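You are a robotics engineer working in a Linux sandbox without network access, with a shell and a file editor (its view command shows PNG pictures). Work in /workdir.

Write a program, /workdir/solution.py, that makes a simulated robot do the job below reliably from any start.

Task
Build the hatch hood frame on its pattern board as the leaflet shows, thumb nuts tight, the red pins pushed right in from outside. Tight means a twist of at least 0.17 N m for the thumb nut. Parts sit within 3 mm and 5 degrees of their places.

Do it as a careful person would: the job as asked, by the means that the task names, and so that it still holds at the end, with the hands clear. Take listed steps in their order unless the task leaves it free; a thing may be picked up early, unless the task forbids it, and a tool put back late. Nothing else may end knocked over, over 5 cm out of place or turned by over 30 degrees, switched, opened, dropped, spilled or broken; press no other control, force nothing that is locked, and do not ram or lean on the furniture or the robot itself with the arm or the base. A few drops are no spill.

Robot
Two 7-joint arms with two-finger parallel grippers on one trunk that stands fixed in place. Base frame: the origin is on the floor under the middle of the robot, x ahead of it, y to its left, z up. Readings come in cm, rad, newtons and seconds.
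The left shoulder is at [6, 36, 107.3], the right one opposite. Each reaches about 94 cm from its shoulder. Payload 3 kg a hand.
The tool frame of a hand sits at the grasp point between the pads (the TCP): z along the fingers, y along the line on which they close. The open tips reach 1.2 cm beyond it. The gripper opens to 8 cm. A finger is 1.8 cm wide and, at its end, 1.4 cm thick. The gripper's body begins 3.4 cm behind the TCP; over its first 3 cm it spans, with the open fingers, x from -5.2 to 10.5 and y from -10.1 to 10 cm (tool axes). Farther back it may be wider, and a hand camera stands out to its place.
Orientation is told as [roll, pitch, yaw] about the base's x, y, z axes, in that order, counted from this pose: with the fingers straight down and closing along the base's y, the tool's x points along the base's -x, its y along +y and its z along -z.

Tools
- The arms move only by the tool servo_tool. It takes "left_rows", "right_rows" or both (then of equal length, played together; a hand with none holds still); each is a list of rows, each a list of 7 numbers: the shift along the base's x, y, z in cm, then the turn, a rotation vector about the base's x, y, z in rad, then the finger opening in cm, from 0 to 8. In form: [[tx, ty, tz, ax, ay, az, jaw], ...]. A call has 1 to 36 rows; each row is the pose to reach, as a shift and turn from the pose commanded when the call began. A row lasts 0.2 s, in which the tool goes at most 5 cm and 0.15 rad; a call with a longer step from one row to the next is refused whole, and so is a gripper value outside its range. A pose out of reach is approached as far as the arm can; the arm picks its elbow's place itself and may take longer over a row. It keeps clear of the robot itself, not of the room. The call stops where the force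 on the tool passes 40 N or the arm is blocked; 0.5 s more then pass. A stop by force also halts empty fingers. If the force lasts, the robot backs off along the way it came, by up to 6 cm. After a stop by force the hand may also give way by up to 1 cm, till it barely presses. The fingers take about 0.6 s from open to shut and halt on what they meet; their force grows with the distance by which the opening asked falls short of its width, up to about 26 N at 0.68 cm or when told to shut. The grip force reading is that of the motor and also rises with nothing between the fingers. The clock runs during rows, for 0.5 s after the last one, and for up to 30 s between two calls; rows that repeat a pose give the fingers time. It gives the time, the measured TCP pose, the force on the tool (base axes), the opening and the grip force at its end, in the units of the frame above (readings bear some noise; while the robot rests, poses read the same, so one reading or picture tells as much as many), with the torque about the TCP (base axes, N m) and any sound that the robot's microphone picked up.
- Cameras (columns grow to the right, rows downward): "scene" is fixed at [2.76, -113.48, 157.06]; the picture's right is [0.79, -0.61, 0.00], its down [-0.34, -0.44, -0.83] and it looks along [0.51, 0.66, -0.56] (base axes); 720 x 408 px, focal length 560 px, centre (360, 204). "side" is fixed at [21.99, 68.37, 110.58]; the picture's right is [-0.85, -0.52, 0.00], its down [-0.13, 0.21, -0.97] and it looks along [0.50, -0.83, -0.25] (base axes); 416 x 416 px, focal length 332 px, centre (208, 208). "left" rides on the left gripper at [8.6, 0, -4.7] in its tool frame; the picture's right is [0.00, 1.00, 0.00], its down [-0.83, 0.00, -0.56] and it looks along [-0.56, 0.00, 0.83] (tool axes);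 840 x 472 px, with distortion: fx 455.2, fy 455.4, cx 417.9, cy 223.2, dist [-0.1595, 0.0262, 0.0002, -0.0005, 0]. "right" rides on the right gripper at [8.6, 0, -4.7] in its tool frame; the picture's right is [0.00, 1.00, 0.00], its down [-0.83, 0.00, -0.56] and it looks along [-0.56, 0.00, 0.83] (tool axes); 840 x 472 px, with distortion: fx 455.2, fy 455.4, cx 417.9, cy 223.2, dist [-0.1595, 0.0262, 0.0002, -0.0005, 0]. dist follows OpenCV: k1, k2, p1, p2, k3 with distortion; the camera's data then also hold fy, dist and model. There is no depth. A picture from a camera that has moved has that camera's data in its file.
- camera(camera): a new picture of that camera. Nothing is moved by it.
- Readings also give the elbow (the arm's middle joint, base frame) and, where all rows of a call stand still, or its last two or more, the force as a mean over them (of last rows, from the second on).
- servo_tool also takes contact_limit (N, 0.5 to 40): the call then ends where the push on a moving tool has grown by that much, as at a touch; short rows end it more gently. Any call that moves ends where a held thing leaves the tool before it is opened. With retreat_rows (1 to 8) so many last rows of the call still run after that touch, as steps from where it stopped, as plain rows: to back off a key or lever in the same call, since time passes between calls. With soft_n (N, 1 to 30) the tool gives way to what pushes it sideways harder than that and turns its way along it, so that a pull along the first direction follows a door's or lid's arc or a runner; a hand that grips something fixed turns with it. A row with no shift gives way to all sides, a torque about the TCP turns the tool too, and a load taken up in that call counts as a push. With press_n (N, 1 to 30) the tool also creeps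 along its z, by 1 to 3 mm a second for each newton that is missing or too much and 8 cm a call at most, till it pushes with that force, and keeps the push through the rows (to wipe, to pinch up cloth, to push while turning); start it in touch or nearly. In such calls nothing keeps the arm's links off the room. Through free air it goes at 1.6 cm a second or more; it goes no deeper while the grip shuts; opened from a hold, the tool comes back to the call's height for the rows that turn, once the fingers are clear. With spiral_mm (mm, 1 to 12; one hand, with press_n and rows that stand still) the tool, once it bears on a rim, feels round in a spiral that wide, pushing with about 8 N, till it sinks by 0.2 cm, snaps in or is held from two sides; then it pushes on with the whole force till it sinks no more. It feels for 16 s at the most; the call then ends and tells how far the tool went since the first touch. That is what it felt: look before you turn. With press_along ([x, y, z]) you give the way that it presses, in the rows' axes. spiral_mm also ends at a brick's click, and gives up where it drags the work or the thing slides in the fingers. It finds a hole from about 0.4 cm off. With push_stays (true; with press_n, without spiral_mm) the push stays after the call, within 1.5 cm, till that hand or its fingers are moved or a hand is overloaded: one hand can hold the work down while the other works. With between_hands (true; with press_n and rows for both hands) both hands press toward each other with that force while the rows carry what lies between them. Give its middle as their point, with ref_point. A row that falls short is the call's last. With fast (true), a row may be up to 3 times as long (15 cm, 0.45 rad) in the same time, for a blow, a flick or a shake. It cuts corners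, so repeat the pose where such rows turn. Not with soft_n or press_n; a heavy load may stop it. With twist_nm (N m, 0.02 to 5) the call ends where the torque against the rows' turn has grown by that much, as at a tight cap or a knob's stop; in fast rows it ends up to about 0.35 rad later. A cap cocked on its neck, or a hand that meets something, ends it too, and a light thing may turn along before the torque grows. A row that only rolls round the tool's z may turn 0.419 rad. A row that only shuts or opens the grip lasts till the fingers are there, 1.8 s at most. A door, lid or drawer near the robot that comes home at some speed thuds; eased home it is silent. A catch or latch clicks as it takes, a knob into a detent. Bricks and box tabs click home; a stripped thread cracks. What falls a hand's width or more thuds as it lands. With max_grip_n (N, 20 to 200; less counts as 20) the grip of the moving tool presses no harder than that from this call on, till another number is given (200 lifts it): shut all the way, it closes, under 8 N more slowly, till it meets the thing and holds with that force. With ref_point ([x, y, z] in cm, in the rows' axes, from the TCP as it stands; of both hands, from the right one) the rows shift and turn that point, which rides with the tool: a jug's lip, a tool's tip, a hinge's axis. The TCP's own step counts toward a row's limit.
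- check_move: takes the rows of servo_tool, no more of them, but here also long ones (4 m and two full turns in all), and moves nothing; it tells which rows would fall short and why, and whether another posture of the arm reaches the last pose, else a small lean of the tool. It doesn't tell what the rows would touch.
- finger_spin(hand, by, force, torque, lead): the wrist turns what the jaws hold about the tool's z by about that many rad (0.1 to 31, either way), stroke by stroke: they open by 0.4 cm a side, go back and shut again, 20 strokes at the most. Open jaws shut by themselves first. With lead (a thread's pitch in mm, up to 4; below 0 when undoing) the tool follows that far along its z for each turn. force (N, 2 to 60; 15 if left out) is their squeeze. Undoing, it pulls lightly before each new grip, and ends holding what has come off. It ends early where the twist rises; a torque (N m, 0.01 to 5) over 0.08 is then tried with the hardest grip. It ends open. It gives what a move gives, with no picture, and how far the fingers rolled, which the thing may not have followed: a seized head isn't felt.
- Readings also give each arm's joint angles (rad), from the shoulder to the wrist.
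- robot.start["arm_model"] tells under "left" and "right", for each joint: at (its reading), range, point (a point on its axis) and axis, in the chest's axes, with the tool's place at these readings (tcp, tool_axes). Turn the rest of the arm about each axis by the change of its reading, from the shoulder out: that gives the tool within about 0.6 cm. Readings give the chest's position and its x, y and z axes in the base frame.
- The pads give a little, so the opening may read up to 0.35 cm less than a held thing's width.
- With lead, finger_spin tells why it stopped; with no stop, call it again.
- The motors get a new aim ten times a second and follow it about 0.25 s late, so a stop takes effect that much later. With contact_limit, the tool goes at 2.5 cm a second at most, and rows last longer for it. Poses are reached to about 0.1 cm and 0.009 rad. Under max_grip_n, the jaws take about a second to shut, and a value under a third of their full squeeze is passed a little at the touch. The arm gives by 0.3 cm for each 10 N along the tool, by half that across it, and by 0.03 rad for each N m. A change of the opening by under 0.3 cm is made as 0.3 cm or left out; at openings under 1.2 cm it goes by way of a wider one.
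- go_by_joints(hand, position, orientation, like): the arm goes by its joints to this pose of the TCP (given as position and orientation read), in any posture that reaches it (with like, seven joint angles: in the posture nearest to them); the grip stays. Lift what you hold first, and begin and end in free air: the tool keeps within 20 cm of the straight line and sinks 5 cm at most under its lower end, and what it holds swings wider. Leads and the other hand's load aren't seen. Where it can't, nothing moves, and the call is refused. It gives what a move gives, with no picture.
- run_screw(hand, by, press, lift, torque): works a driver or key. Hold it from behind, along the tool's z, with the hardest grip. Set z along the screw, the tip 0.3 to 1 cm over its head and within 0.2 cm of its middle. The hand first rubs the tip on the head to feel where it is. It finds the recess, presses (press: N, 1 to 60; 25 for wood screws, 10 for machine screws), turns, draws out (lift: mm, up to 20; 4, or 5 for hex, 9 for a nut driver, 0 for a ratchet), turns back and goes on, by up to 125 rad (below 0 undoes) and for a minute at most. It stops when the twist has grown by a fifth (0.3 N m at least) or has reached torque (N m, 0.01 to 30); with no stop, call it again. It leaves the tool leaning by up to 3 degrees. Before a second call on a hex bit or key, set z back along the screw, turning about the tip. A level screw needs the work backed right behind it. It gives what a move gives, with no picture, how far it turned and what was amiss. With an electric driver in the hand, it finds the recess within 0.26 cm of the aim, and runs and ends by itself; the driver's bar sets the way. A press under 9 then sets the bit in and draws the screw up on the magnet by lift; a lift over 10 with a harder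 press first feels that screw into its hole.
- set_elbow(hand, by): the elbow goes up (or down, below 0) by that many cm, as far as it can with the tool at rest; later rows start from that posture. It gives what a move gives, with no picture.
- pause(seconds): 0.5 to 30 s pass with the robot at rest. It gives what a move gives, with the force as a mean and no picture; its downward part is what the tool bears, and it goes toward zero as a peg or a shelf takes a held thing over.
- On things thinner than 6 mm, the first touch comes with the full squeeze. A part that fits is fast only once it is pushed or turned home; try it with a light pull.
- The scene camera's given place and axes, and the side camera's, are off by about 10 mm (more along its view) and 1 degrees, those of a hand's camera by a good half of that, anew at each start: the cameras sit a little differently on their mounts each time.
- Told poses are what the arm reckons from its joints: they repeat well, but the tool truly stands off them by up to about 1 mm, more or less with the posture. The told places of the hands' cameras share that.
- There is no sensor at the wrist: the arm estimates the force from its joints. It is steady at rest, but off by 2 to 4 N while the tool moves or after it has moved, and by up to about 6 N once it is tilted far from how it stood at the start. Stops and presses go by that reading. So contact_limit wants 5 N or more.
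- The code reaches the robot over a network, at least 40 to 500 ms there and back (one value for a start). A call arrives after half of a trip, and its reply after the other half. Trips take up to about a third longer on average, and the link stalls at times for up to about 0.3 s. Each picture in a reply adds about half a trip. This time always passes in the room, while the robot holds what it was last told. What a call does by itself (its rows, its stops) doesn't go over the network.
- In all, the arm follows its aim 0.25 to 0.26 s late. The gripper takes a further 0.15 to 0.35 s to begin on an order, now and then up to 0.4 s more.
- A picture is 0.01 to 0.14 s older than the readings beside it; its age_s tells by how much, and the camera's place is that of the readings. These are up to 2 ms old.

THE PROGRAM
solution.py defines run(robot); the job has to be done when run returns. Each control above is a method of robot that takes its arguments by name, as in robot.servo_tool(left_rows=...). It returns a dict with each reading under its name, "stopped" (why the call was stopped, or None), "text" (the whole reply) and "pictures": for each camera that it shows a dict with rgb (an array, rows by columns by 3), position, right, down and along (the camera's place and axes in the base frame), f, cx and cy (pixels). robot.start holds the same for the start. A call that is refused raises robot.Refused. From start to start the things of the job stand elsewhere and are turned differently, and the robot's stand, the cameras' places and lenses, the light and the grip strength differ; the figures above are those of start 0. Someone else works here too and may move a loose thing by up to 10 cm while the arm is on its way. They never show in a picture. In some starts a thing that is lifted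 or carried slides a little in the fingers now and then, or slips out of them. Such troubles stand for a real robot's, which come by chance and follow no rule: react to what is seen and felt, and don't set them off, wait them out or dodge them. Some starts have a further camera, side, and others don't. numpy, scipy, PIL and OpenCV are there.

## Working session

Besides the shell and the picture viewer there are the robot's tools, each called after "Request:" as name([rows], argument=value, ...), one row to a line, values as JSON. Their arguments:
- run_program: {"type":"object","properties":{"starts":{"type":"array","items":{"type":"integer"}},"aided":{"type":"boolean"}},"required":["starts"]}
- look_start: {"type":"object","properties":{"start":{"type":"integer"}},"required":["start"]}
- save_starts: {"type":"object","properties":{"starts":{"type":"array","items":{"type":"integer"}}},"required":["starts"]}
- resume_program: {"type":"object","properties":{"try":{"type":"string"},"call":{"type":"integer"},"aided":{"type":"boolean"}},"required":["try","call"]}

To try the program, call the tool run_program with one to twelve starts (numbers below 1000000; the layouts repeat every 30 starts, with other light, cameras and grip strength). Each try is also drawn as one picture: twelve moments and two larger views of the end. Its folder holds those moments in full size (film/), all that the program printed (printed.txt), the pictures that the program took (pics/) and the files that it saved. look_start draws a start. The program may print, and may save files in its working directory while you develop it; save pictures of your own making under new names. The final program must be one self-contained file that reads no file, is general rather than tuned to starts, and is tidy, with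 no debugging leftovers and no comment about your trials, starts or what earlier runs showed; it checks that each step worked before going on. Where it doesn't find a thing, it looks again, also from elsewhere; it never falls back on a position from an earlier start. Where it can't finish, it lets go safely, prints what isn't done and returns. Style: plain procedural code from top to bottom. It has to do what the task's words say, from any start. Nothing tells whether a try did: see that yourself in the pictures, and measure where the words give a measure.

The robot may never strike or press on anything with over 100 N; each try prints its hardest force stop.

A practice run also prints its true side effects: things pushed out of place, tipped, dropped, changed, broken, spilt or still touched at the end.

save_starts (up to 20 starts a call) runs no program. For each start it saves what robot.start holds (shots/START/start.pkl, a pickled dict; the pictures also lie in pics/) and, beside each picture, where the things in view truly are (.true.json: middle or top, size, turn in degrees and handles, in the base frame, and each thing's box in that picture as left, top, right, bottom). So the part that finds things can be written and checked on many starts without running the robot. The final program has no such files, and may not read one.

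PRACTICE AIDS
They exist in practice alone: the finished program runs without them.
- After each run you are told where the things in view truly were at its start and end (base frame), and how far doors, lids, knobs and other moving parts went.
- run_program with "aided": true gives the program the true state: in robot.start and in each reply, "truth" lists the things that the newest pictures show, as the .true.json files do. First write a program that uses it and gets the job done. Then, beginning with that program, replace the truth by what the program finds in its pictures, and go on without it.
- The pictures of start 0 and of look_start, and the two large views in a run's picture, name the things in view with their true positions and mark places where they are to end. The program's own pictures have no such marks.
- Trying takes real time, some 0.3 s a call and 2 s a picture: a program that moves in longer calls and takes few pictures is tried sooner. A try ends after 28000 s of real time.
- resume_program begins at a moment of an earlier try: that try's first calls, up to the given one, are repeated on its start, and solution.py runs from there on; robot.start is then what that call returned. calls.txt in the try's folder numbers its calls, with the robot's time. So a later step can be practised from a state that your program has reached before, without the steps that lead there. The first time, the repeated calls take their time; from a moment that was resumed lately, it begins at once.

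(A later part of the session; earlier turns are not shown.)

```bash
cd /workdir; cat src/2_vision.py
```

```text
# ---------------------------------------------------------------- edges in pictures
# A view holds a picture, its lens, the camera's pose ("eye"), the solids of the robot that may
# hide things ("arms"), and perhaps a mask of the pixels that are to be heeded ("open").

def make_view(picture):
    axes = Rotation.from_matrix(np.column_stack([picture[k] for k in ("right", "down", "along")]))
    told = rigid(picture["position"], axes.as_rotvec())
    return {"image": picture["rgb"], "told": told, "eye": told, "arms": [], "open": None,
            "focal": np.array([picture["f"], picture.get("fy", picture["f"])]),
            "centre": np.array([picture["cx"], picture["cy"]]),
            "dist": np.array(picture.get("dist", np.zeros(5)), float)}


def smoothed(view):
    return cv2.GaussianBlur(view["image"].astype(np.float32), (0, 0), 0.7)


def project(view, points):
    """Pixels of points that are given in the camera's frame."""
    depth = np.maximum(points[..., 2], 0.5)
    x, y = np.clip(points[..., 0] / depth, -3, 3), np.clip(points[..., 1] / depth, -3, 3)
    k1, k2, p1, p2, k3 = view["dist"]
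    r = x * x + y * y
    gain = 1 + r * (k1 + r * (k2 + r * k3))
    bent = np.stack([x * gain + 2 * p1 * x * y + p2 * (r + 2 * x * x),
                     y * gain + 2 * p2 * x * y + p1 * (r + 2 * y * y)], -1)
    return bent * view["focal"] + view["centre"]


def in_picture(view, points, border=4):
    pixels = project(view, points)
    size = np.array(view["image"].shape[1::-1])
    return (points[..., 2] > 1) & (pixels > border).all(-1) & (pixels < size - border).all(-1)


def sample(image, pixels):
    pixels = pixels.astype(np.float32)
    return cv2.remap(image, pixels[..., 0], pixels[..., 1], cv2.INTER_CUBIC, borderMode=cv2.BORDER_REPLICATE)


def heeded(view, pixels):
    return 1.0 if view["open"] is None else sample(view["open"], pixels)


def hidden(points, eye, solids, grow):
    """Which points have one of the solids between them and the eye."""
    result = np.zeros(len(points), bool)
    if not solids or not len(points):
        return result
    sight = unit(points - eye)
    for at, half, is_round in solids:
        middle = at[:3, 3] - eye
        near = np.flatnonzero(~result & (middle @ middle - (sight @ middle) ** 2 < (norm(half) + 0.3) ** 2))
        if not len(near):
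            continue
        start = (points[near] - at[:3, 3]) @ at[:3, :3]
        way = (eye - points[near]) @ at[:3, :3] + 1e-9
        limits = np.array([(s * (half + grow) - start) / way for s in SIGNS])
        enter, leave = limits.min(0).max(1), limits.max(0).min(1)
        if is_round:
            a, b = (way[:, :2] ** 2).sum(1), (start[:, :2] * way[:, :2]).sum(1)
            root = np.sqrt(np.maximum(b * b - a * ((start[:, :2] ** 2).sum(1) - (half[0] + grow) ** 2), 0))
            enter, leave = np.maximum(enter, (-b - root) / a), np.minimum(leave, (-b + root) / a)
        result[near] = np.maximum(enter, 0.03 / norm(way, axis=1) * (grow > 0)) < np.minimum(leave, 1)
    return result


def outline(body, eye):
    """Points and tangents of the edges that a shape shows to an eye in its own frame."""
    edges = body["edges"]
    points, tangents, radius = edges[:, :3].copy(), edges[:, 3:6], edges[:, 12:]
    sight = eye - points
    facing = ((sight * edges[:, 6:9]).sum(1) > 0) | ((sight * edges[:, 9:12]).sum(1) > 0) | (radius[:, 0] != 0)
    across = sight - tangents * (sight * tangents).sum(1, keepdims=True)
    ratio = np.minimum(np.abs(radius) / np.maximum(norm(across, axis=1, keepdims=True), 1e-6), 1)
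    points += np.abs(radius) * ratio * unit(across) + radius * np.sqrt(1 - ratio ** 2) * cross(tangents, unit(across))
    facing &= norm(across, axis=1) > 0.15 * norm(sight, axis=1)
    points, tangents = points[facing], tangents[facing]
    free = ~hidden(points, eye, body["solids"], -0.03)
    return points[free], tangents[free]


def visible_edges(view, body, pose, blockers):
    """The outline of a shape, in its own frame, without what the picture misses or other things hide."""
    to_camera = inv(view["eye"]) @ pose
    points, tangents = outline(body, inv(to_camera)[:3, 3])
    seen = transform(to_camera, points)
    keep = np.flatnonzero(in_picture(view, seen) & (heeded(view, project(view, seen)[None]) > 0.5) if len(seen) else [])
    world, eye = transform(pose, points[keep]), view["eye"][:3, 3]
    keep = keep[~(hidden(world, eye, view["arms"], 0.08) | hidden(world, eye, blockers, -0.08))]
    keep = keep[np.linspace(0, len(keep) - 1, min(len(keep), 700)).astype(int)]
    return points[keep], tangents[keep]


def edge_candidates(view, points, tangents, reach):
    """Across each expected edge: the normal in the picture, and the offset and strength of the edges there."""
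    pixels = project(view, points)
    along = unit(project(view, points + 0.01 * tangents) - pixels)
    normal = along[:, ::-1] * (-1, 1)
    steps = np.arange(-reach - 1, reach + 2.0)
    line = pixels[:, None] + steps[:, None] * normal[:, None]
    image = smoothed(view)
    gradients = (cv2.Scharr(image, -1, dx, 1 - dx, scale=1 / 96) for dx in (1, 0))
    gx, gy = (sum(sample(g, line + k * along[:, None]) for k in (-1.5, 0, 1.5)) for g in gradients)
    across, lengthwise = (((gx * d[:, :1, None] + gy * d[:, 1:, None]) ** 2).mean(2) for d in (normal, along))
    strength = np.maximum(across - 3 * lengthwise, 0) / (across + lengthwise + 9) * heeded(view, line)
    before, here, after = (np.log(across[:, k:k + len(steps) - 2] + 1e-3) for k in range(3))
    peak = (here >= before) & (here > after)
    offsets = steps[1:-1] + peak * 0.5 * (before - after) / np.minimum(before - 2 * here + after, -1e-6)
    return normal, offsets, strength[:, 1:-1] * peak


def settle(x, jacobian, offsets, strength, widths):
    """Draws the parameters to the nearest edges, ever more narrowly. Returns them and each point's match."""
    rows = np.arange(len(offsets))
    for width in widths:
        misses = offsets - (jacobian @ x)[:, None]
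        weights = strength / (1 + (misses / width) ** 2) ** 2
        best = weights.argmax(1)
        weighted = jacobian.T * weights[rows, best] / (2.0 + width ** 2)
        x = np.linalg.solve(weighted @ jacobian + np.eye(len(x)), weighted @ offsets[rows, best])
    return x, (strength * np.exp(-0.5 * ((offsets - (jacobian @ x)[:, None]) / 1.1) ** 2)).max(1)


def promising_starts(jacobian, offsets, strength, reach):
    """Among random parameters, a few distinct ones that put the outline near many edges."""
    trials = np.random.default_rng(0).normal(size=(2500, jacobian.shape[1]))
    nearness = cv2.GaussianBlur(cv2.dilate(strength.astype(np.float32), np.ones((1, 1 + 2 * (reach // 12 + 1)))), (5, 1), 0)
    nearness = np.pad(nearness, ((0, 0), (1, 1)))
    rows = np.arange(0, len(offsets), 1 + len(offsets) // 500)
    shifts = trials @ jacobian[rows].T + offsets[rows, reach]
    columns = np.clip(np.rint(shifts - 2 * offsets[rows, reach]).astype(int) + reach + 1, 0, 2 * reach + 2)
    starts = []
    for k in np.argsort(-nearness[rows, columns].sum(1))[:80]:
        if len(starts) < 8 and all(np.abs(shifts[k] - shifts[j]).mean() > 0.08 * reach for j in starts):
            starts.append(k)
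    return list(trials[starts])


def fit(body, views, place, spread, blockers=()):
    """Finds the parameters that lay a shape's outline on the edges in the views.

    place(parameters) gives the shape's pose as each view has it; the parameters are expected
    within about spread of zero. Also returns the share of the outline that met an edge, and
    the number of outline points in sight.
    """
    spread = np.array(spread, float)
    x, match = np.zeros(len(spread)), np.zeros(0)
    for stage in range(3):
        def to_cameras(at):
            return [inv(view["eye"]) @ pose for view, pose in zip(views, place(at * spread))]

        poses, nudged = to_cameras(x), [to_cameras(x + 0.01 * e) for e in np.eye(len(x))]
        seen = []
        for k, view in enumerate(views):
            points, tangents = visible_edges(view, body, view["eye"] @ poses[k], blockers)
            if len(points) >= 5:
                here = transform(poses[k], points)
                flow = [project(view, transform(other[k], points)) - project(view, here) for other in nudged]
                seen.append((view, here, tangents @ poses[k][:3, :3].T, np.stack(flow, -1) / 0.01))
        if not seen:
            return x * spread, 0.0, 0
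        typical = np.median(np.concatenate([norm(flow, axis=(1, 2)) for *_, flow in seen]))
        reach = int(np.clip(2.2 * typical, 5, (60, 9, 5)[stage]))
        found = [edge_candidates(view, points, tangents, reach) for view, points, tangents, _ in seen]
        jacobian = np.vstack([np.einsum("ni,nik->nk", f[0], s[3]) for f, s in zip(found, seen)])
        offsets, strength = (np.vstack([f[k] for f in found]) for k in (1, 2))
        offsets += (jacobian @ x)[:, None]
        fine = [2.0, 1.5, 1.2, 1.0, 1.0]
        results = [settle(x, jacobian, offsets, strength, fine)]
        if stage < 2:
            results.append(settle(x, jacobian, offsets, strength, [*np.geomspace(reach, 2.5, 7), *fine]))
        if stage == 0 and reach > 5:
            results += [settle(start, jacobian, offsets, strength, [2 + reach / 10, 2.5, *fine])
                        for start in promising_starts(jacobian, offsets, strength, reach)]
        x, match = max(results, key=lambda r: r[1].sum() - 0.3 * r[0] @ r[0])
    return x * spread, float(match.mean()), len(match)


def fit_pose(body, views, guess, spread, blockers=(), axes=np.eye(4)):
    """Refines a pose by shifts along, and turns about, axes that are given in the shape's own frame."""
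    free = np.flatnonzero(spread)

    def pose_for(values):
        change = np.zeros(6)
        change[free] = values
        return guess @ axes @ rigid(change[:3], change[3:]) @ inv(axes)

    values, quality, count = fit(body, views, lambda v: [pose_for(v)] * len(views), np.array(spread)[free], blockers)
    return pose_for(values), quality, count


# ---------------------------------------------------------------- searching the bench

def edge_map(views, area, height, scale):
    """The edges that the views agree on at one height, seen from above, by their doubled angle."""
    xs, ys = (np.arange(low + 1.5 / scale, high, 4 / scale) for low, high in area)
    grid = np.stack(np.meshgrid(xs, ys, [height], indexing="ij"), -1)[:, :, 0]
    total = np.zeros((4 * len(xs), 4 * len(ys), 3), np.float32)
    for view in views:
        points = transform(inv(view["eye"]), grid)
        usable = in_picture(view, points)
        usable[usable] = ~hidden(grid[usable], view["eye"][:3, 3], view["arms"], 0.3)
        j, i, columns, rows = cv2.boundingRect(usable.astype(np.uint8))
        if min(columns, rows) > 2:
            coarse = np.dstack([project(view, points), usable * np.minimum(1, (40 / norm(points, axis=2)) ** 3)])
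            fine = cv2.resize(coarse[i:i + rows, j:j + columns].astype(np.float32), None, fx=4, fy=4)
            weight = cv2.erode(fine[..., 2], np.ones((5, 5)), borderValue=0) * heeded(view, fine[..., :2])
            image = sample(smoothed(view), fine[..., :2])
            gx, gy = (cv2.Scharr(image, -1, dx, 1 - dx, scale=1 / 32) for dx in (0, 1))
            xx, yy, xy = (cv2.transform(a * b, np.ones((1, 3)) / 3) for a, b in ((gx, gx), (gy, gy), (gx, gy)))
            scaled = weight / (xx + yy + 60)
            total[4 * i:4 * (i + rows), 4 * j:4 * (j + columns)] += np.dstack([(xx - yy) * scaled, 2 * xy * scaled, weight])
    return total[..., :2] / np.maximum(total[..., 2:], 0.5)


def search(body, views, area, base, yaws, count, scale=7):
    """The likeliest poses of a shape that rests at height base, with their scores."""
    points, tangents = outline(body, 1000 * Z)
    levels = np.round(points[:, 2], 1)
    common = [z for z in np.unique(levels) if np.mean(levels == z) > 0.15]
    maps = {z: edge_map(views, area, base + z, scale) for z in common}
    half = int(norm(points[:, :2], axis=1).max() * scale) + 2
    best, which = -np.inf, 0
    for number, yaw in enumerate(yaws):
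        score = 0
        for z in common:
            cells = np.rint(transform(flat(0, 0, 0, yaw), points[levels == z])[:, :2] * scale).astype(int) + half
            doubled = 2 * (np.arctan2(tangents[levels == z, 1], tangents[levels == z, 0]) + yaw + pi / 2)
            for k, wave in enumerate((np.cos, np.sin)):
                kernel = np.zeros((2 * half + 1, 2 * half + 1), np.float32)
                np.add.at(kernel, tuple(cells.T), wave(doubled))
                score = score + cv2.filter2D(maps[z][..., k], -1, kernel, borderType=cv2.BORDER_CONSTANT)
        score /= np.isin(levels, common).sum()
        best, which = np.maximum(best, score), np.where(score > best, number, which)
    found = []
    for _ in range(count):
        i, j = np.unravel_index(best.argmax(), best.shape)
        found.append((flat(area[0][0] + i / scale, area[1][0] + j / scale, base, yaws[which[i, j]]), float(best[i, j])))
        cv2.circle(best, (int(j), int(i)), int(1.2 * scale), -1, -1)
    return found


def edge_volume(views, area, heights, scale):
    """For each of eight directions, from 0 to 4, how clear an edge the views show at or next to each height and place."""
    doubled = np.arange(8) * pi / 4
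    layers = []
    for height in heights:
        strength = edge_map(views, area, height, scale) @ np.float32([np.cos(doubled), np.sin(doubled)])
        layers.append(cv2.dilate(np.clip(6 * strength, 0, 4).astype(np.uint8), np.ones((3, 3)))[::2, ::2])
    return np.ascontiguousarray(np.transpose(layers, (3, 0, 1, 2)))


def search_tilted(body, views, area, levels, tilts, yaws, scale):
    """For each tilt, the likeliest poses of a shape whose lowest point lies between two levels, with their scores."""
    cell, rise, cloud = 2 / scale, 2.8 / scale, surface_points(body)
    middle = cloud.mean(0)
    rim = int(norm(cloud - middle, axis=1).max() / cell) + 2
    tallest = max(np.ptp(cloud @ tilt[2, :3]) for tilt in tilts)
    volume = edge_volume(views, area, np.arange(levels[0], levels[1] + tallest + 3 * rise, rise), scale)
    size = (int((levels[1] - levels[0]) / rise) + 1, *volume.shape[2:])
    volume = np.pad(volume, ((0, 0), (0, 0), (rim, rim), (rim, rim)))
    found = []
    for tilt in tilts:
        lying = shifted(tilt, -transform(tilt, middle) * (1, 1, 0) - transform(tilt, cloud)[:, 2].min() * Z)
        points, tangents = outline(body, 1000 * lying[2, :3])
        chosen = np.linspace(0, len(points) - 1, 60).astype(int)
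        points, tangents = transform(lying, points[chosen]), tangents[chosen] @ lying[:3, :3].T
        for sector in np.array_split(yaws, 4):
            scores = np.zeros((len(sector), *size), np.uint8)
            for yaw, score in zip(sector, scores):
                cells = np.rint(transform(flat(0, 0, 0, yaw), points) / (cell, cell, rise)).astype(int) + (rim, rim, 0)
                directions = np.rint((np.arctan2(tangents[:, 1], tangents[:, 0]) + yaw + pi / 2) * 8 / pi).astype(int) % 8
                for direction, (i, j, k) in zip(directions.tolist(), cells.clip(0).tolist()):
                    score += volume[direction, k:k + size[0], i:i + size[1], j:j + size[2]]
            best = scores.max((0, 1))
            for _ in range(2):
                i, j = np.unravel_index(best.argmax(), best.shape)
                number, k = np.unravel_index(scores[..., i, j].argmax(), scores.shape[:2])
                at = flat(area[0][0] + i * cell, area[1][0] + j * cell, levels[0] + k * rise, sector[number])
                found.append((int(best[i, j]), at @ lying))
                cv2.circle(best, (int(j), int(i)), int(2.5 / cell), 0, -1)
    return found
```

```bash
cd /workdir; cat src/3_arms.py src/4_moves.py
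```

```text
# ---------------------------------------------------------------- the arms

MIRRORED = {"right": 1, "left": -1}
SHOULDERS = {"right": np.array([6.0, -36.0, 107.3]), "left": np.array([6.0, 36.0, 107.3])}
UPPER_ARM, FOREARM, FOREARM_KINK, WRIST_BACK, WRIST_OFFSET = 32.66, 39.28, 0.212, 20.7, 8.8
LONGEST_SPAN = 71.4
ROLL_MIDDLE, ROLL_RANGE = {"right": 0.785, "left": -0.785}, 2.86
FINGERS_DOWN = rigid(turn=pi * Y)
CAMERA = frame((8.6, 0, -4.75), (-0.5624, 0, 0.8269)) @ flat(0, 0, 0, pi / 2)
CAMERA_SOLIDS = [rod_solid((2.8, 0, -9.3), (8.6, 0, -6.9), 0.7), (CAMERA @ rigid(-1.05 * Z), np.array([1.5, 1.45, 1.15]), False)]
HAND_SOLIDS = {hand: [box_solid((-2.2, 2.2), (-10.1, 10.1), (-6.5, -3.4)), box_solid((-3.2, 3.2), (-10.2, 10.2), (-10.8, -6.5)),
                      box_solid((-5.2, -2.2), (-1.7, 1.7), (-8.1, -4.5)), box_solid((-1, 1), (0, 13 * side), (-11.3, -9.5)),
                      box_solid((-2.5, 2.5), (0, -8.8 * side), (-15.5, -10.8)), rod_solid((0, 0, -10.8), (0, 0, -16), 4.5)]
               for hand, side in MIRRORED.items()}


def hand_pose(position, yaw=0.0, lean=(0, 0, 0)):
    """A hand that points down with this yaw, and is then leaned by a turn about a level axis."""
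    return rigid(position, lean) @ flat(0, 0, 0, yaw) @ FINGERS_DOWN


def posture(hand, pose):
    """How the arm stands with its forearm untwisted: elbow, wrist frame, span of the arm, roll of the hand, bend of the wrist."""
    shoulder, fingers = SHOULDERS[hand], pose[:3, 2]
    to_flange = pose[:3, 3] - WRIST_BACK * fingers - shoulder
    out = unit(to_flange - fingers * (to_flange @ fingers))
    wrist = shoulder + to_flange - WRIST_OFFSET * out
    span, line = norm(wrist - shoulder), unit(wrist - shoulder)
    along = max(-UPPER_ARM, min((span ** 2 + UPPER_ARM ** 2 - FOREARM ** 2) / (2 * span), UPPER_ARM))
    elbow = shoulder + along * line - np.sqrt(UPPER_ARM ** 2 - along ** 2) * unit(fingers - line * (fingers @ line))
    roll = ROLL_MIDDLE[hand] + wrap(np.arctan2(-out @ pose[:3, 1], -out @ pose[:3, 0]) - ROLL_MIDDLE[hand])
    bend = np.arctan2((wrist - elbow) @ out, (wrist - elbow) @ fingers) - FOREARM_KINK
    return elbow, frame(wrist, fingers, cross(out, fingers)), span, roll, bend


def reachable(hand, pose, spare=0.0):
    _, wrist, span, roll, bend = posture(hand, pose)
    return (26 < span < LONGEST_SPAN - spare and abs(roll - ROLL_MIDDLE[hand]) < ROLL_RANGE - 0.2 - 0.2 * spare
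            and bend > -0.3 and abs(wrist[2, 1]) < 0.88 - 0.1 * spare and wrist[2, 0] > -0.9 and pose[2, 2] < -0.35)


def crampedness(hand, pose):
    """Grows to 1 as the upper arm comes upright, where its joints are apt to spin."""
    return np.clip((15 - norm((posture(hand, pose)[0] - SHOULDERS[hand])[:2])) / 6, 0, 1)


def grown(solids, by):
    return [(at, half + by, is_round) for at, half, is_round in solids]


def finger_solids(opening):
    return [box_solid((-width, width), (s * opening / 2, s * (opening / 2 + thickness)), zs) for s in SIGNS
            for width, thickness, zs in ((0.9, 1.4, (-0.5, 1.2)), (1.0, 2.0, (-1.8, -0.5)), (1.05, 2.6, (-3.4, -1.8)))]


def arm_solids(hand, pose):
    """The solids from the gripper's body up to the elbow."""
    elbow, wrist, *_ = posture(hand, pose)
    centre, side, back = wrist[:3, 3], MIRRORED[hand] * wrist[:3, 1], unit(elbow - wrist[:3, 3])
    housing = box_solid((-13.2, 0), (-4.6, 4.6), (-8.2, 5.1))
    return [(pose @ at, half, is_round) for at, half, is_round in HAND_SOLIDS[hand] + CAMERA_SOLIDS] + [
        (wrist @ housing[0], *housing[1:]), rod_solid(centre - 5.6 * side, centre + 12.5 * side, 5.4),
        rod_solid(centre + 8.5 * side, centre + 5 * side + 20 * back, 4.2), rod_solid(centre + 14 * back, elbow, 6.5)]


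def gap(solids, points, limit=3.0):
    """The least distance from the points to the solids, if under the limit; below zero for a point inside."""
    centres = np.array([at[:3, 3] for at, _, _ in solids])
    radii = np.array([norm(half) for _, half, _ in solids]) + limit
    if len(points):
        points = points[cv2.inRange(points[None], (centres - radii[:, None]).min(0), (centres + radii[:, None]).max(0))[0] > 0]
    near = (points ** 2).sum(1) - 2 * centres @ points.T < (radii ** 2 - (centres ** 2).sum(1))[:, None]
    for (at, half, is_round), mask in zip(solids, near):
        if mask.any():
            local = np.abs((points[mask] - at[:3, 3]) @ at[:3, :3])
            if is_round:
                local[:, 0], local[:, 1] = np.hypot(local[:, 0], local[:, 1]), -9
            beyond = local - half
            limit = min(limit, (norm(np.maximum(beyond, 0), axis=1) + np.minimum(beyond.max(1), 0)).min())
    return limit


def lowest(solids):
    return min(at[2, 3] - (np.hypot(*at[2, :2]) * half[0] + abs(at[2, 2]) * half[2] if is_round else np.abs(at[2, :3]) @ half)
               for at, half, is_round in solids)


def yaw_and_lean(hand, pose):
    """The arguments of hand_pose for this pose, with the yaw counted within the range of the wrist."""
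    axis = cross(-Z, pose[:3, 2])
    lean = unit(axis) * np.arctan2(norm(axis), -pose[2, 2])
    yaw = yaw_of(rigid(turn=-lean) @ pose @ FINGERS_DOWN)
    x, y, _ = pose[:3, 3] - SHOULDERS[hand]
    expected = np.arctan2(y, x) + posture(hand, pose)[3]
    return expected + wrap(yaw - expected), lean


def between(hand, start, end, step, turn):
    """Poses from start, which is left out, to end, at most step and turn apart."""
    (yaw0, lean0), (yaw1, lean1) = yaw_and_lean(hand, start), yaw_and_lean(hand, end)
    count = int(max(distance(start, end) / step, (abs(yaw1 - yaw0) + norm(lean1 - lean0)) / turn)) + 1
    return [hand_pose(start[:3, 3] + t * (end[:3, 3] - start[:3, 3]), yaw0 + t * (yaw1 - yaw0), lean0 + t * (lean1 - lean0))
            for t in np.arange(1, count + 1) / count]


# ---------------------------------------------------------------- moving

rig = {}  # the robot, its latest readings, and for each hand its pose, its opening, its load and its camera's true place


class Trouble(Exception):
    """A step did not work."""


def reading(hand, name):
    return np.array(rig["readings"][f"{hand}_{name}"], float)


def read_pose(hand):
    turn = Rotation.from_euler("xyz", reading(hand, "orientation")).as_rotvec()
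    return rigid(reading(hand, "position"), turn) @ FINGERS_DOWN


def tool(hand):
    return rig["pose"][hand]


def command(name, **arguments):
    try:
        reply = getattr(rig["robot"], name)(**arguments)
    except rig["robot"].Refused as refusal:
        raise Trouble(f"the robot refused a move ({refusal})") from refusal
    rig["readings"].update(reply)
    return reply


def catch_up(hand):
    """Takes the measured pose for the commanded one if they have drifted apart, as they do when the hand gives way at a stop."""
    if distance(read_pose(hand), tool(hand)) > 0.25:
        rig["pose"][hand] = read_pose(hand)


def play(hand, poses, **options):
    """Runs the hand through the poses, a row for each. Returns whether it was stopped.

    Rows count from the pose last commanded, which is the measured one only after a stop.
    """
    for k in range(0, len(poses), 36):
        start, batch = tool(hand), poses[k:k + 36]
        rows = [[*(pose[:3, 3] - start[:3, 3]), *turn_between(start, pose), rig["opening"][hand]] for pose in batch]
        reply = command("servo_tool", **{f"{hand}_rows": np.round(rows, 4).tolist()}, **options)
        if reply["stopped"] or "out of reach" in reply["text"]:
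            rig["pose"][hand] = read_pose(hand)
            return True
        rig["pose"][hand] = batch[-1]
    return False


def move(hand, *targets, step=3.0, turn=0.12, **options):
    """Straight moves from target to target."""
    poses = [tool(hand)]
    for target in targets:
        if not np.allclose(poses[-1], target):
            poses += between(hand, poses[-1], target, step, turn)
    return play(hand, poses[1:] + poses[-1:], **options)


def set_fingers(hand, opening, **options):
    rig["opening"][hand] = opening
    play(hand, [tool(hand)] * 3, **options)
    return float(reading(hand, "finger_gap"))


# ---------------------------------------------------------------- keeping clear

things = []  # what stands on the bench: kind, pose, and whether it has been built in
bench = {}  # the height of the top, and the board


def robot_solids(hand, pose, opening):
    return [(pose @ at, half, is_round) for at, half, is_round in finger_solids(opening)] + arm_solids(hand, pose)


def clouds(left_out=None):
    """Points on all things but one."""
    return np.vstack([transform(thing["pose"], CLOUDS[thing["kind"]]) for thing in things if thing is not left_out])


def round_arm(hand, pose, opening, loaded):
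    """Points well round an arm, also where it will lower its load."""
    return np.vstack([surface_points(shape(solids=grown(robot_solids(hand, shifted(pose, -down * Z), opening), 4.0)), 2.5)
                      for down in ((0, 4) if loaded else (0,))])


def obstacles(hand, left_out=None):
    other = OTHER[hand]
    return np.vstack([clouds(left_out), round_arm(other, tool(other), rig["opening"][other], rig["held"][other])])


def room(hand, pose, opening, points, load=()):
    """The room that is left round the arm, beyond a margin that grows from the fingers to the elbow."""
    solids = robot_solids(hand, pose, opening)
    groups = [(solids[:6], 0.05), (solids[6:-4], 0.35), (solids[-4:], 1.3)]
    if load:
        groups.append(([(pose @ at, half, is_round) for at, half, is_round in load], 0.0))
    return min(min(gap(group, points), lowest(group) - bench["top"]) - margin for group, margin in groups)


def within_reach(hand, pose):
    """The pose, drawn toward the shoulder as far as the arm needs."""
    inward = unit((SHOULDERS[hand] - pose[:3, 3]) * (1, 1, 0))
    return shifted(pose, inward * 1.2 * max(0.0, posture(hand, pose)[2] - LONGEST_SPAN + 0.5))


def route(hand, start, goal, opening, points, load=(), fussy=True, low=False):
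    """The corners of a free way from start to goal, or None.

    If fussy, it is the best one for length and room. If low, it keeps near the bench, so that a dropped load won't roll far.
    """
    ends = [(pose, room(hand, pose, opening, points, load)) for pose in (start, goal)]
    known = {}

    def tightness(pose):
        key = pose.round(3).tobytes()
        if key not in known:
            left = room(hand, pose, opening, points, load) if reachable(hand, pose, -0.6) else -np.inf
            needed = min(0.3, *(min(there, 0.2) - 0.2 + 0.03 * distance(pose, end) for end, there in ends))
            height, safe_height = pose[2, 3] - bench["top"], min(8.0, *(0.5 * distance(pose, end) for end, _ in ends))
            cost = max(0.0, 1.2 - left) ** 2 + 0.02 * (2 * height if low else max(0.0, safe_height - height))
            known[key] = np.inf if left < needed else cost + 0.05 * crampedness(hand, pose)
        return known[key]

    def cost_of(way, limit):
        cost = 0.04 * sum(map(distance, way, way[1:]))
        for a, b in zip(way, way[1:]):
            for pose in between(hand, a, b, 1.5, 0.12) if cost < limit and not np.allclose(a, b) else ():
                cost += tightness(pose) if cost < limit else 0
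        return cost

    def at_height(pose, height):
        return within_reach(hand, shifted(pose, (height - pose[2, 3]) * Z))

    def exits(pose):
        sideways = [shifted(pose, 7 * side) for side in (-X, X, -Y, Y)]
        return [pose, *sorted(sideways, key=lambda out: cost_of([pose, out, at_height(out, out[2, 3] + 12)], np.inf))[:2]]

    ways, (bottom, top) = [[start, goal]], sorted((start[2, 3], goal[2, 3]))
    for first, last, lift in itertools.product(exits(start), exits(goal), (0, 1.5, 3, 5, 7.5, 11, 15, 19, 24)):
        if top + lift < bench["top"] + 42:
            ways.append([start, first, at_height(first, top + lift), at_height(last, top + lift), last, goal])
    line = between(hand, start, goal, 1.5, 0.12)
    for share, lift in itertools.product((0.2, 0.35, 0.5, 0.65, 0.8), (0, 1.3, 2.5) if low else ()):
        foot = at_height(line[int(share * len(line))], bottom + lift)
        ways += [[start, at_height(start, bottom + lift), foot, *steep, goal] for steep in ([], [at_height(foot, top)])]
    least, best = np.inf, None
    for way in sorted(ways, key=lambda way: sum(map(distance, way, way[1:]))):
        cost = cost_of(way, least)
        if cost < least:
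            least, best = cost - 0.2 if fussy else 0, way[1:]
    return best


def follow_route(hand, goal):
    catch_up(hand)
    held = rig["held"][hand]
    load = solids_of(held["kind"], held["in_hand"]) if held else ()
    opening = float(reading(hand, "finger_gap")) if held else rig["opening"][hand]
    corners = route(hand, tool(hand), goal, opening, obstacles(hand, held), load, low=bool(held) and held["kind"] == "nut")
    if corners is None:
        raise Trouble(f"there is no free way for the {hand} hand")
    if move(hand, *corners, step=2.0 if held else 3.5) or distance(read_pose(hand), goal) > 1:
        raise Trouble(f"the {hand} hand was stopped on its way")


def travel(hand, goal):
    """Takes the hand, with what it holds, to the goal by a free way.

    The clearances are reckoned with the elbow up and the upper arm not spun round, so both are put right if they have drifted.
    """
    follow_route(hand, goal)
    if abs(reading(hand, "joint angles")[0]) > 1.7:
        follow_route(hand, hand_pose((48, 1.4 * SHOULDERS[hand][1], bench["top"] + 38)))
        command("go_by_joints", hand=hand, like=[0, 0, 0, 2, 0, 1.1, 0],
                **{name: reading(hand, name).tolist() for name in ("position", "orientation")})
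        rig["pose"][hand] = read_pose(hand)
        follow_route(hand, goal)
    if norm(reading(hand, "elbow") - posture(hand, goal)[0]) > 7:
        command("set_elbow", hand=hand, by=30)


def parking_pose(hand):
    return hand_pose((60, 1.6 * SHOULDERS[hand][1], bench["top"] + 25))


def park(hand):
    if distance(tool(hand), parking_pose(hand)) > 1:
        travel(hand, parking_pose(hand))
```

```bash
cd /workdir; cat src/5_looking.py
```

```text
# ---------------------------------------------------------------- looking

def view_from(hand, picture):
    view = make_view(picture)
    view["hand"], view["eye"] = hand, view["told"] @ rig["camera_error"][hand]
    own, other = (robot_solids(h, tool(h), float(reading(h, "finger_gap"))) for h in (hand, OTHER[hand]))
    view["arms"] = own[:7] + other
    rig["view"][hand] = view
    return view


def look(hand):
    """A new view. The camera's told place is finer than the pose readings, so it also gives the hand's pose."""
    view = view_from(hand, command("camera", camera=hand)["pictures"][hand])
    offsets = rig["camera_offsets"][hand]
    offset = inv(read_pose(hand) @ CAMERA) @ view["told"]
    offsets.append(np.r_[offset[:3, 3], turn_between(np.eye(4), offset)])
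    mean = np.mean(offsets[:12], axis=0)
    view["tool"] = view["told"] @ inv(CAMERA @ rigid(mean[:3], mean[3:]))
    rig["pose"][hand] = between_poses(tool(hand), view["tool"], 0.5)
    return view


def viewpoint(target, reach, yaw=0.0, lean=(0, 0, 0)):
    """The pose in which a hand's camera has the target in the middle of its picture, from that far."""
    pose = hand_pose((0, 0, 0), yaw, lean)
    return shifted(pose, np.asarray(target) - transform(pose @ CAMERA, reach * Z))


def viewpoints(hand, spots, reaches, points, blockers, earlier=(), steep=1.0):
    """The best few free poses from which a hand sees the spots well, and otherwise than the earlier views."""
    target, present_yaw, options = spots.mean(0), yaw_and_lean(hand, tool(hand))[0], []
    for reach, yaw, tilt in itertools.product(reaches, np.arange(-8, 8) * pi / 8, (-0.75, -0.5, -0.25, 0.0, 0.25, 0.45)):
        pose = viewpoint(target, reach, yaw, transform(flat(0, 0, 0, yaw), tilt * Y))
        if reachable(hand, pose, 1.0):
            eye = pose @ CAMERA
            alike = max([eye[:3, 2] @ unit(target - view["eye"][:3, 3]) for view in earlier], default=0)
            awkward = (tilt ** 2 + 2 * (tilt < -0.6) + 8 * posture(hand, pose)[1][2, 1] ** 2 + 0.5 * crampedness(hand, pose)
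                       + 0.1 * abs(yaw_and_lean(hand, pose)[0] - present_yaw))
            options.append((0.05 * reach + 2 * steep * eye[2, 2] + 2.5 * max(0, alike) ** 3 + awkward, pose))
    rated = []
    for cost, pose in sorted(options, key=lambda option: option[0]):
        if (len(rated) < 4 or cost < sorted(entry[0] for entry in rated)[3]) and room(hand, pose, 8.0, points) > 1.2:
            eye = pose @ CAMERA
            covered = hidden(spots, eye[:3, 3], blockers + robot_solids(hand, pose, 8.0)[:6], 0.3)
            share = np.mean(in_picture(rig["view"][hand], transform(inv(eye), spots), 30) & ~covered)
            rated += [(cost + 4 * (1 - share), pose)] if share > 0.3 else []
    return [pose for _, pose in sorted(rated, key=lambda option: option[0])[:4]]


def observe(hand, spots, reaches, earlier=(), steep=1.0, *left_out):
    """A view of the spots from the best viewpoint that the hand can get to, or None."""
    spots, points, other = np.atleast_2d(spots), obstacles(hand), OTHER[hand]
    blockers = solids_near(rigid(spots.mean(0)), *left_out) + robot_solids(other, tool(other), rig["opening"][other])
    for pose in viewpoints(hand, spots, reaches, points, blockers, earlier, steep):
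        if route(hand, tool(hand), pose, rig["opening"][hand], points, fussy=False) is not None:
            travel(hand, pose)
            if rig["opening"][hand] < 8:
                set_fingers(hand, 8.0)
            return look(hand)
    return None


def calibrate(views, guess):
    """Finds the board, how each hand's camera truly sits, and how far each arm is off in reckoning its place.

    They are found first from where each view has the board, and then from all its edges at once.
    """
    def split(x):
        errors = {hand: rig["camera_error"][hand] @ rigid(*x[7 + 6 * k:13 + 6 * k].reshape(2, 3)) for k, hand in enumerate(HANDS)}
        return guess @ flat(*x[:4]), errors, {hand: rig["bias"][hand] + MIRRORED[hand] * x[4:7] for hand in HANDS}

    def in_cameras(x):
        board, errors, biases = split(x)
        return [inv(view["told"] @ errors[view["hand"]]) @ shifted(board, biases[view["hand"]]) for view in views]

    def misses(x):
        return np.concatenate([x / spread] + [weight * (project(view, transform(pose, points)) - pixels).ravel()
                                              for view, pose, (weight, points, pixels) in zip(views, in_cameras(x), sightings)])

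    spread, sightings = np.array([1, 1, 1, 0.03] + [0.1] * 3 + 2 * [1, 1, 1, 0.015, 0.015, 0.015]), []
    for view in views:
        pose, quality, _ = fit_pose(SHAPES["board"], [view], guess, [0.7, 0.7, 0.7, 0.01, 0.01, 0.015])
        points = visible_edges(view, SHAPES["board"], pose, ())[0][::20]
        sightings.append((quality ** 2, points, project(view, transform(inv(view["eye"]) @ pose, points))))
    guess, rig["camera_error"], rig["bias"] = split(least_squares(misses, 0 * spread, x_scale=spread, loss="soft_l1").x)
    values, quality, _ = fit(SHAPES["board"], views, lambda x: [view["eye"] @ pose for view, pose in zip(views, in_cameras(x))], spread / 12)
    guess, rig["camera_error"], rig["bias"] = split(values)
    for view in views:
        view["eye"] = view["told"] @ rig["camera_error"][view["hand"]]
    return guess, quality


PAINTED = {"pad": [(x, y, 0.8) for x in (-11, -3, 0, 3, 11) for y in (-1, 1)],
           "batten": [(x, y, 0.8) for x in (-9, -5, 0, 5, 9) for y in (-0.4, 0.4)],
           "nut": [(0.6 * sx, 0.6 * sy, 1.5) for sx, sy in CORNERS],
           "pin": [(x, y, 0) for x in (-2.0, -1.5) for y in (-0.3, 0.3)],
           "mount": [(x, y, PLATE_THICKNESS) for x in (-0.8, 1.2) for y in (-0.8, 0.8)],
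           "weight": [(1.9 * sx, 1.9 * sy, 1.4) for sx, sy in CORNERS]}
HOLES = {"pad": [(s * STUD_X, 0, PAD_THICKNESS) for s in SIGNS], "batten": [(s * 11, 0, 1.05) for s in SIGNS],
         "mount": [(x, 0, PLATE_THICKNESS) for x in (0, 2.5)]}
COLOURS = {"pad": lambda r, g, b: (r > 1.25 * g) & (r < 2.3 * g) & (g > b),
           "batten": lambda r, g, b: (g > 140) & (b > 0.7 * r),
           "nut": lambda r, g, b: (g < 95) & (r < 1.4 * g),
           "pin": lambda r, g, b: (r > 1.8 * g) & (b > 0.75 * g),
           "weight": lambda r, g, b: (r > 1.8 * g) & (b > 0.75 * g),
           "mount": lambda r, g, b: (r < 1.5 * g) & (g < 1.3 * r) & (r < 1.7 * b)}


def solids_near(pose, *left_out):
    """The solids of the things that may hide something at this pose."""
    return [solid for thing in things
            if thing["kind"] not in ("board", "leaflet", "unseen") and not any(thing is one for one in left_out)
            and distance(thing["pose"], pose) < (40 if thing["kind"] == "bow" else 20)
            for solid in solids_of(thing["kind"], thing["pose"])]


def colour_share(kind, views, pose, blockers):
    """The share of a few spots on a part that have its colour, times the share of its empty holes that look dark."""
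    def colours(view, spots, cover=()):
        spots = transform(pose, spots)
        seen = transform(inv(view["eye"]), spots)
        free = in_picture(view, seen) & ~hidden(spots, view["eye"][:3, 3], [*view["arms"], *blockers, *cover], 0.05)
        return sample(smoothed(view), project(view, seen)[None])[0][free]

    if kind not in PAINTED:
        return 1.0
    pegs = [(at, half, is_round) for at, half, is_round in solids_besides(None) if is_round and half[0] < 0.29]
    painted, dark, own = [], [], solids_of(kind, pose @ rigid(-0.1 * Z)) + grown(pegs, 0.15)
    for view in views:
        painted += list(COLOURS[kind](*colours(view, PAINTED[kind]).T))
        for centre in HOLES.get(kind, ()) if pose[2, 2] > 0.9 else ():
            spots = colours(view, np.add(centre, [(0, 0, 0), (0, 0.7, 0), (0, -0.7, 0)]), own).mean(1)
            dark += [spots[0] < 0.8 * spots[1:].min()] if len(spots) == 3 else []
    return np.mean(painted or 0) * np.mean(dark + [True])


def nearest_views(views, pose, count):
    """The views that show a place best."""
    def rank(view):
        seen = transform(inv(view["eye"]), pose[:3, 3])
        covered = hidden(pose[None, :3, 3], view["eye"][:3, 3], view["arms"], 0.5)[0]
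        return norm(seen) * (1 if in_picture(view, seen, 25) and not covered else 3)
    return sorted(views, key=rank)[:count]


def resting_spread(kind):
    """How well the pose of a part that lies flat is known before it is measured."""
    return np.array([0.2, 0.2, 0.05, 0, 0, {"nut": 0, "pin": 0.06, "mount": 0.05}.get(kind, 0.015)])


def floor_under(point):
    """The height of the board, the rack or else the bench under a point."""
    for thing in things:
        at, half, _ = solids_of(thing["kind"], thing["pose"])[0]
        if thing["kind"] in ("board", "rack") and (np.abs(transform(inv(at), point)) < half)[:2].all():
            return at[2, 3] + half[2]
    return bench["top"]


def rested(kind, pose):
    """The pose, set exactly on the floor under it if it is nearly there."""
    bottom = min(transform(pose, CLOUDS[kind]), key=lambda point: point[2])
    drop = floor_under(bottom) - bottom[2] + 0.02 * (kind == "pin")
    return shifted(pose, drop * Z) if abs(drop) < 0.35 else pose


def candidates(kind, views, count):
    """Places where a thing of this kind may stand on the bench, each with its quality, the best first."""
    yaws = {"nut": [0.0], "weight": [0.0], "pad": np.arange(-pi / 2, pi / 2, 0.02), "batten": np.arange(-pi / 2, pi / 2, 0.02),
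            "rack": np.arange(-0.5, 0.5, 0.02)}.get(kind, np.arange(-pi, pi, 0.1))
    found = []
    for pose, _ in search(SHAPES[kind], views, bench_area(), bench["top"] + PIN_RADIUS * (kind == "pin"), yaws, count):
        blockers, best = solids_near(pose), nearest_views(views, pose, 4)
        if colour_share(kind, best, pose, blockers) > 0.1:
            pose, quality, seen = fit_pose(SHAPES[kind], best, pose, resting_spread(kind), blockers)
            found.append((quality * colour_share(kind, best, pose, blockers) * min(1, seen / 60), rested(kind, pose)))
    return sorted(found, key=lambda entry: -entry[0])


def tilts(rolls, pitches):
    return [rigid(turn=pitch * Y) @ rigid(turn=roll * X) for roll in rolls for pitch in pitches]


# How a part that has fallen may lie: its tilts, and the yaws that are tried with each.
TUMBLES = {"pad": (tilts((0, 0.3, -0.3, pi / 2, 2.7, pi), np.arange(-6, 7) * 0.045), np.arange(0, 2 * pi, 0.04)),
           "batten": (tilts((0, 0.4, -0.4, pi / 2), np.arange(0, 1.1, 0.04)), np.arange(0, 2 * pi, 0.04)),
           "mount": (tilts((*np.arange(-5, 6) * 0.35, pi), np.arange(-5, 6) * 0.12) + tilts([0], [1.65]), np.arange(0, 2 * pi, 0.12)),
           "nut": (tilts([0], (0, 0.3, 1.07, 1.3, 1.57, 2.85, pi)), np.arange(0, 2 * pi, 0.25)),
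           "pin": (tilts([0], np.arange(-7, 8) * 0.2), np.arange(0, 2 * pi, 0.15)),
           "bow": (tilts(np.arange(-2, 3) * 0.08, (0, 0.1, 0.2, *np.arange(0.3, 1.9, 0.1))), np.arange(0, 2 * pi, 0.06))}


def is_loose(thing):
    return thing["kind"] in TUMBLES and not thing["built"]


def solids_besides(part):
    return [solid for thing in things if thing is not part for solid in solids_of(thing["kind"], thing["pose"])]


def without_known(view, part):
    """The view with the edges of all other things blanked, and with those things hiding what is behind them."""
    mask = np.ones(view["image"].shape[:2], np.float32)
    for thing in (thing for thing in things if thing is not part):
        to_camera = inv(view["eye"]) @ thing["pose"]
        points, tangents = outline(SHAPES[thing["kind"]], inv(to_camera)[:3, 3])
        ends = np.stack([transform(to_camera, points + s * 0.2 * tangents) for s in SIGNS], 1)
        cv2.polylines(mask, np.rint(project(view, ends[in_picture(view, ends, -20).all(1)])).astype(np.int32), False, 0, 6)
    return {**view, "open": mask, "arms": view["arms"] + grown(solids_besides(part), -0.35)}


def in_colour_of(kind, view):
    """The view blurred wherever it is far from the colour of a part whose colour is telling."""
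    if kind not in ("nut", "pin", "batten"):
        return view
    image = smoothed(view)
    near = cv2.dilate(cv2.erode(np.float32(COLOURS[kind](*cv2.split(image))), np.ones((5, 5))), np.ones((21, 21)))
    near = cv2.blur(near, (9, 9))[..., None]
    return {**view, "image": near * image + (1 - near) * cv2.blur(image, (31, 31))}


def can_rest(part, pose):
    """Whether a part at this pose would touch something, and be inside nothing that it could not have pushed aside."""
    points = transform(pose, CLOUDS[part["kind"]])
    height = points[:, 2].min() - bench["top"]
    fixed = [solid for thing in things if not is_loose(thing) for solid in solids_of(thing["kind"], thing["pose"])]
    return min(gap(fixed, points), height) > -0.45 and min(gap(solids_besides(part), points), height) < 0.5


def tidied(kind, pose):
    """The pose with a round part's y axis level, and without a tilt that is too slight to be real."""
    if kind == "pin" and abs(pose[2, 0]) < 0.95:
        level = unit(cross(Z, pose[:3, 0]))
        pose = frame(pose[:3, 3], cross(pose[:3, 0], level), level)
    if tilt_of(pose) < 0.3 / RADII[kind]:
        pose = flat(*middle_of(kind, pose), yaw_of(pose)) @ rigid(-MIDDLES[kind])
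    elif kind == "nut" and tilt_of(pose) < 2.8:
        pose = frame(pose[:3, 3], pose[:3, 2], cross(Z, pose[:3, 2]))
    return rested(kind, pose)


def level_axes(pose, about):
    """Axes that lie along those of the base at this point, in the frame of the pose."""
    return inv(pose) @ rigid(about)


def refined(part, views, pose):
    """Fits a fallen part from a rough pose. Returns a rank, the quality and the pose."""
    kind, middle = part["kind"], middle_of(part["kind"], pose)
    spread, blockers = np.repeat([1, 1 / RADII[kind]], 3), solids_near(pose, part)
    for size in (0.25, 0.08):
        pose, quality, seen = fit_pose(SHAPES[kind], views, pose, size * spread, blockers, level_axes(pose, middle))
    usual = 1 + len(views) * len(outline(SHAPES[kind], np.array([9, 9, 30]))[0])
    quality *= colour_share(kind, views, pose, []) * min(1, seen / (0.35 * usual)) * can_rest(part, pose)
    note("  cand", quality, seen, usual, colour_share(kind, views, pose, []), can_rest(part, pose), p6(pose))
    return (quality - 0.6 * LEAST_QUALITY[kind]) * np.sqrt(seen), quality, pose


def fallen_candidates(part, views, area, lies, count):
    """Poses in which a part may have come to rest: where it was thought to be, or in the area with one of these tilts."""
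    kind, top, surface = part["kind"], bench["top"], KDTree(CLOUDS[part["kind"]])
    tinted, scale, peaks = [in_colour_of(kind, view) for view in views], 4.5 if kind == "bow" else 7, []
    for levels in [(top, top + 4.2)] + [(top + 18, top + 21)] * (kind == "batten"):
        peaks += search_tilted(SHAPES[kind], tinted, area, levels, lies, TUMBLES[kind][1], scale)
    tried, found = [], []
    for pose in [part["pose"], *part["hints"]] + [pose for _, pose in sorted(peaks, key=lambda peak: -peak[0])[:250]]:
        if len(found) < count and all(surface.query(transform(inv(other) @ pose, CLOUDS[kind]))[0].max() > 0.5 for other in tried):
            tried.append(pose)
            best = nearest_views(views, rigid(middle_of(kind, pose)), 4)
            if colour_share(kind, best, pose, []) > 0.3:
                found.append(refined(part, best, pose))
    return found


def likeliest_pose(part, views, area, tilted=True):
    """How a part most likely lies in this area, and the quality of that. Tilts are tried unless it clearly lies flat."""
    views = [without_known(view, part) for view in views]
    found = fallen_candidates(part, views, area, [np.eye(4)], 7)
    if tilted and all(quality < 0.6 for _, quality, _ in found):
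        found += fallen_candidates(part, views, area, TUMBLES[part["kind"]][0], 30)
    return max(found, key=lambda entry: entry[0], default=(0, 0, None))[1:]
```

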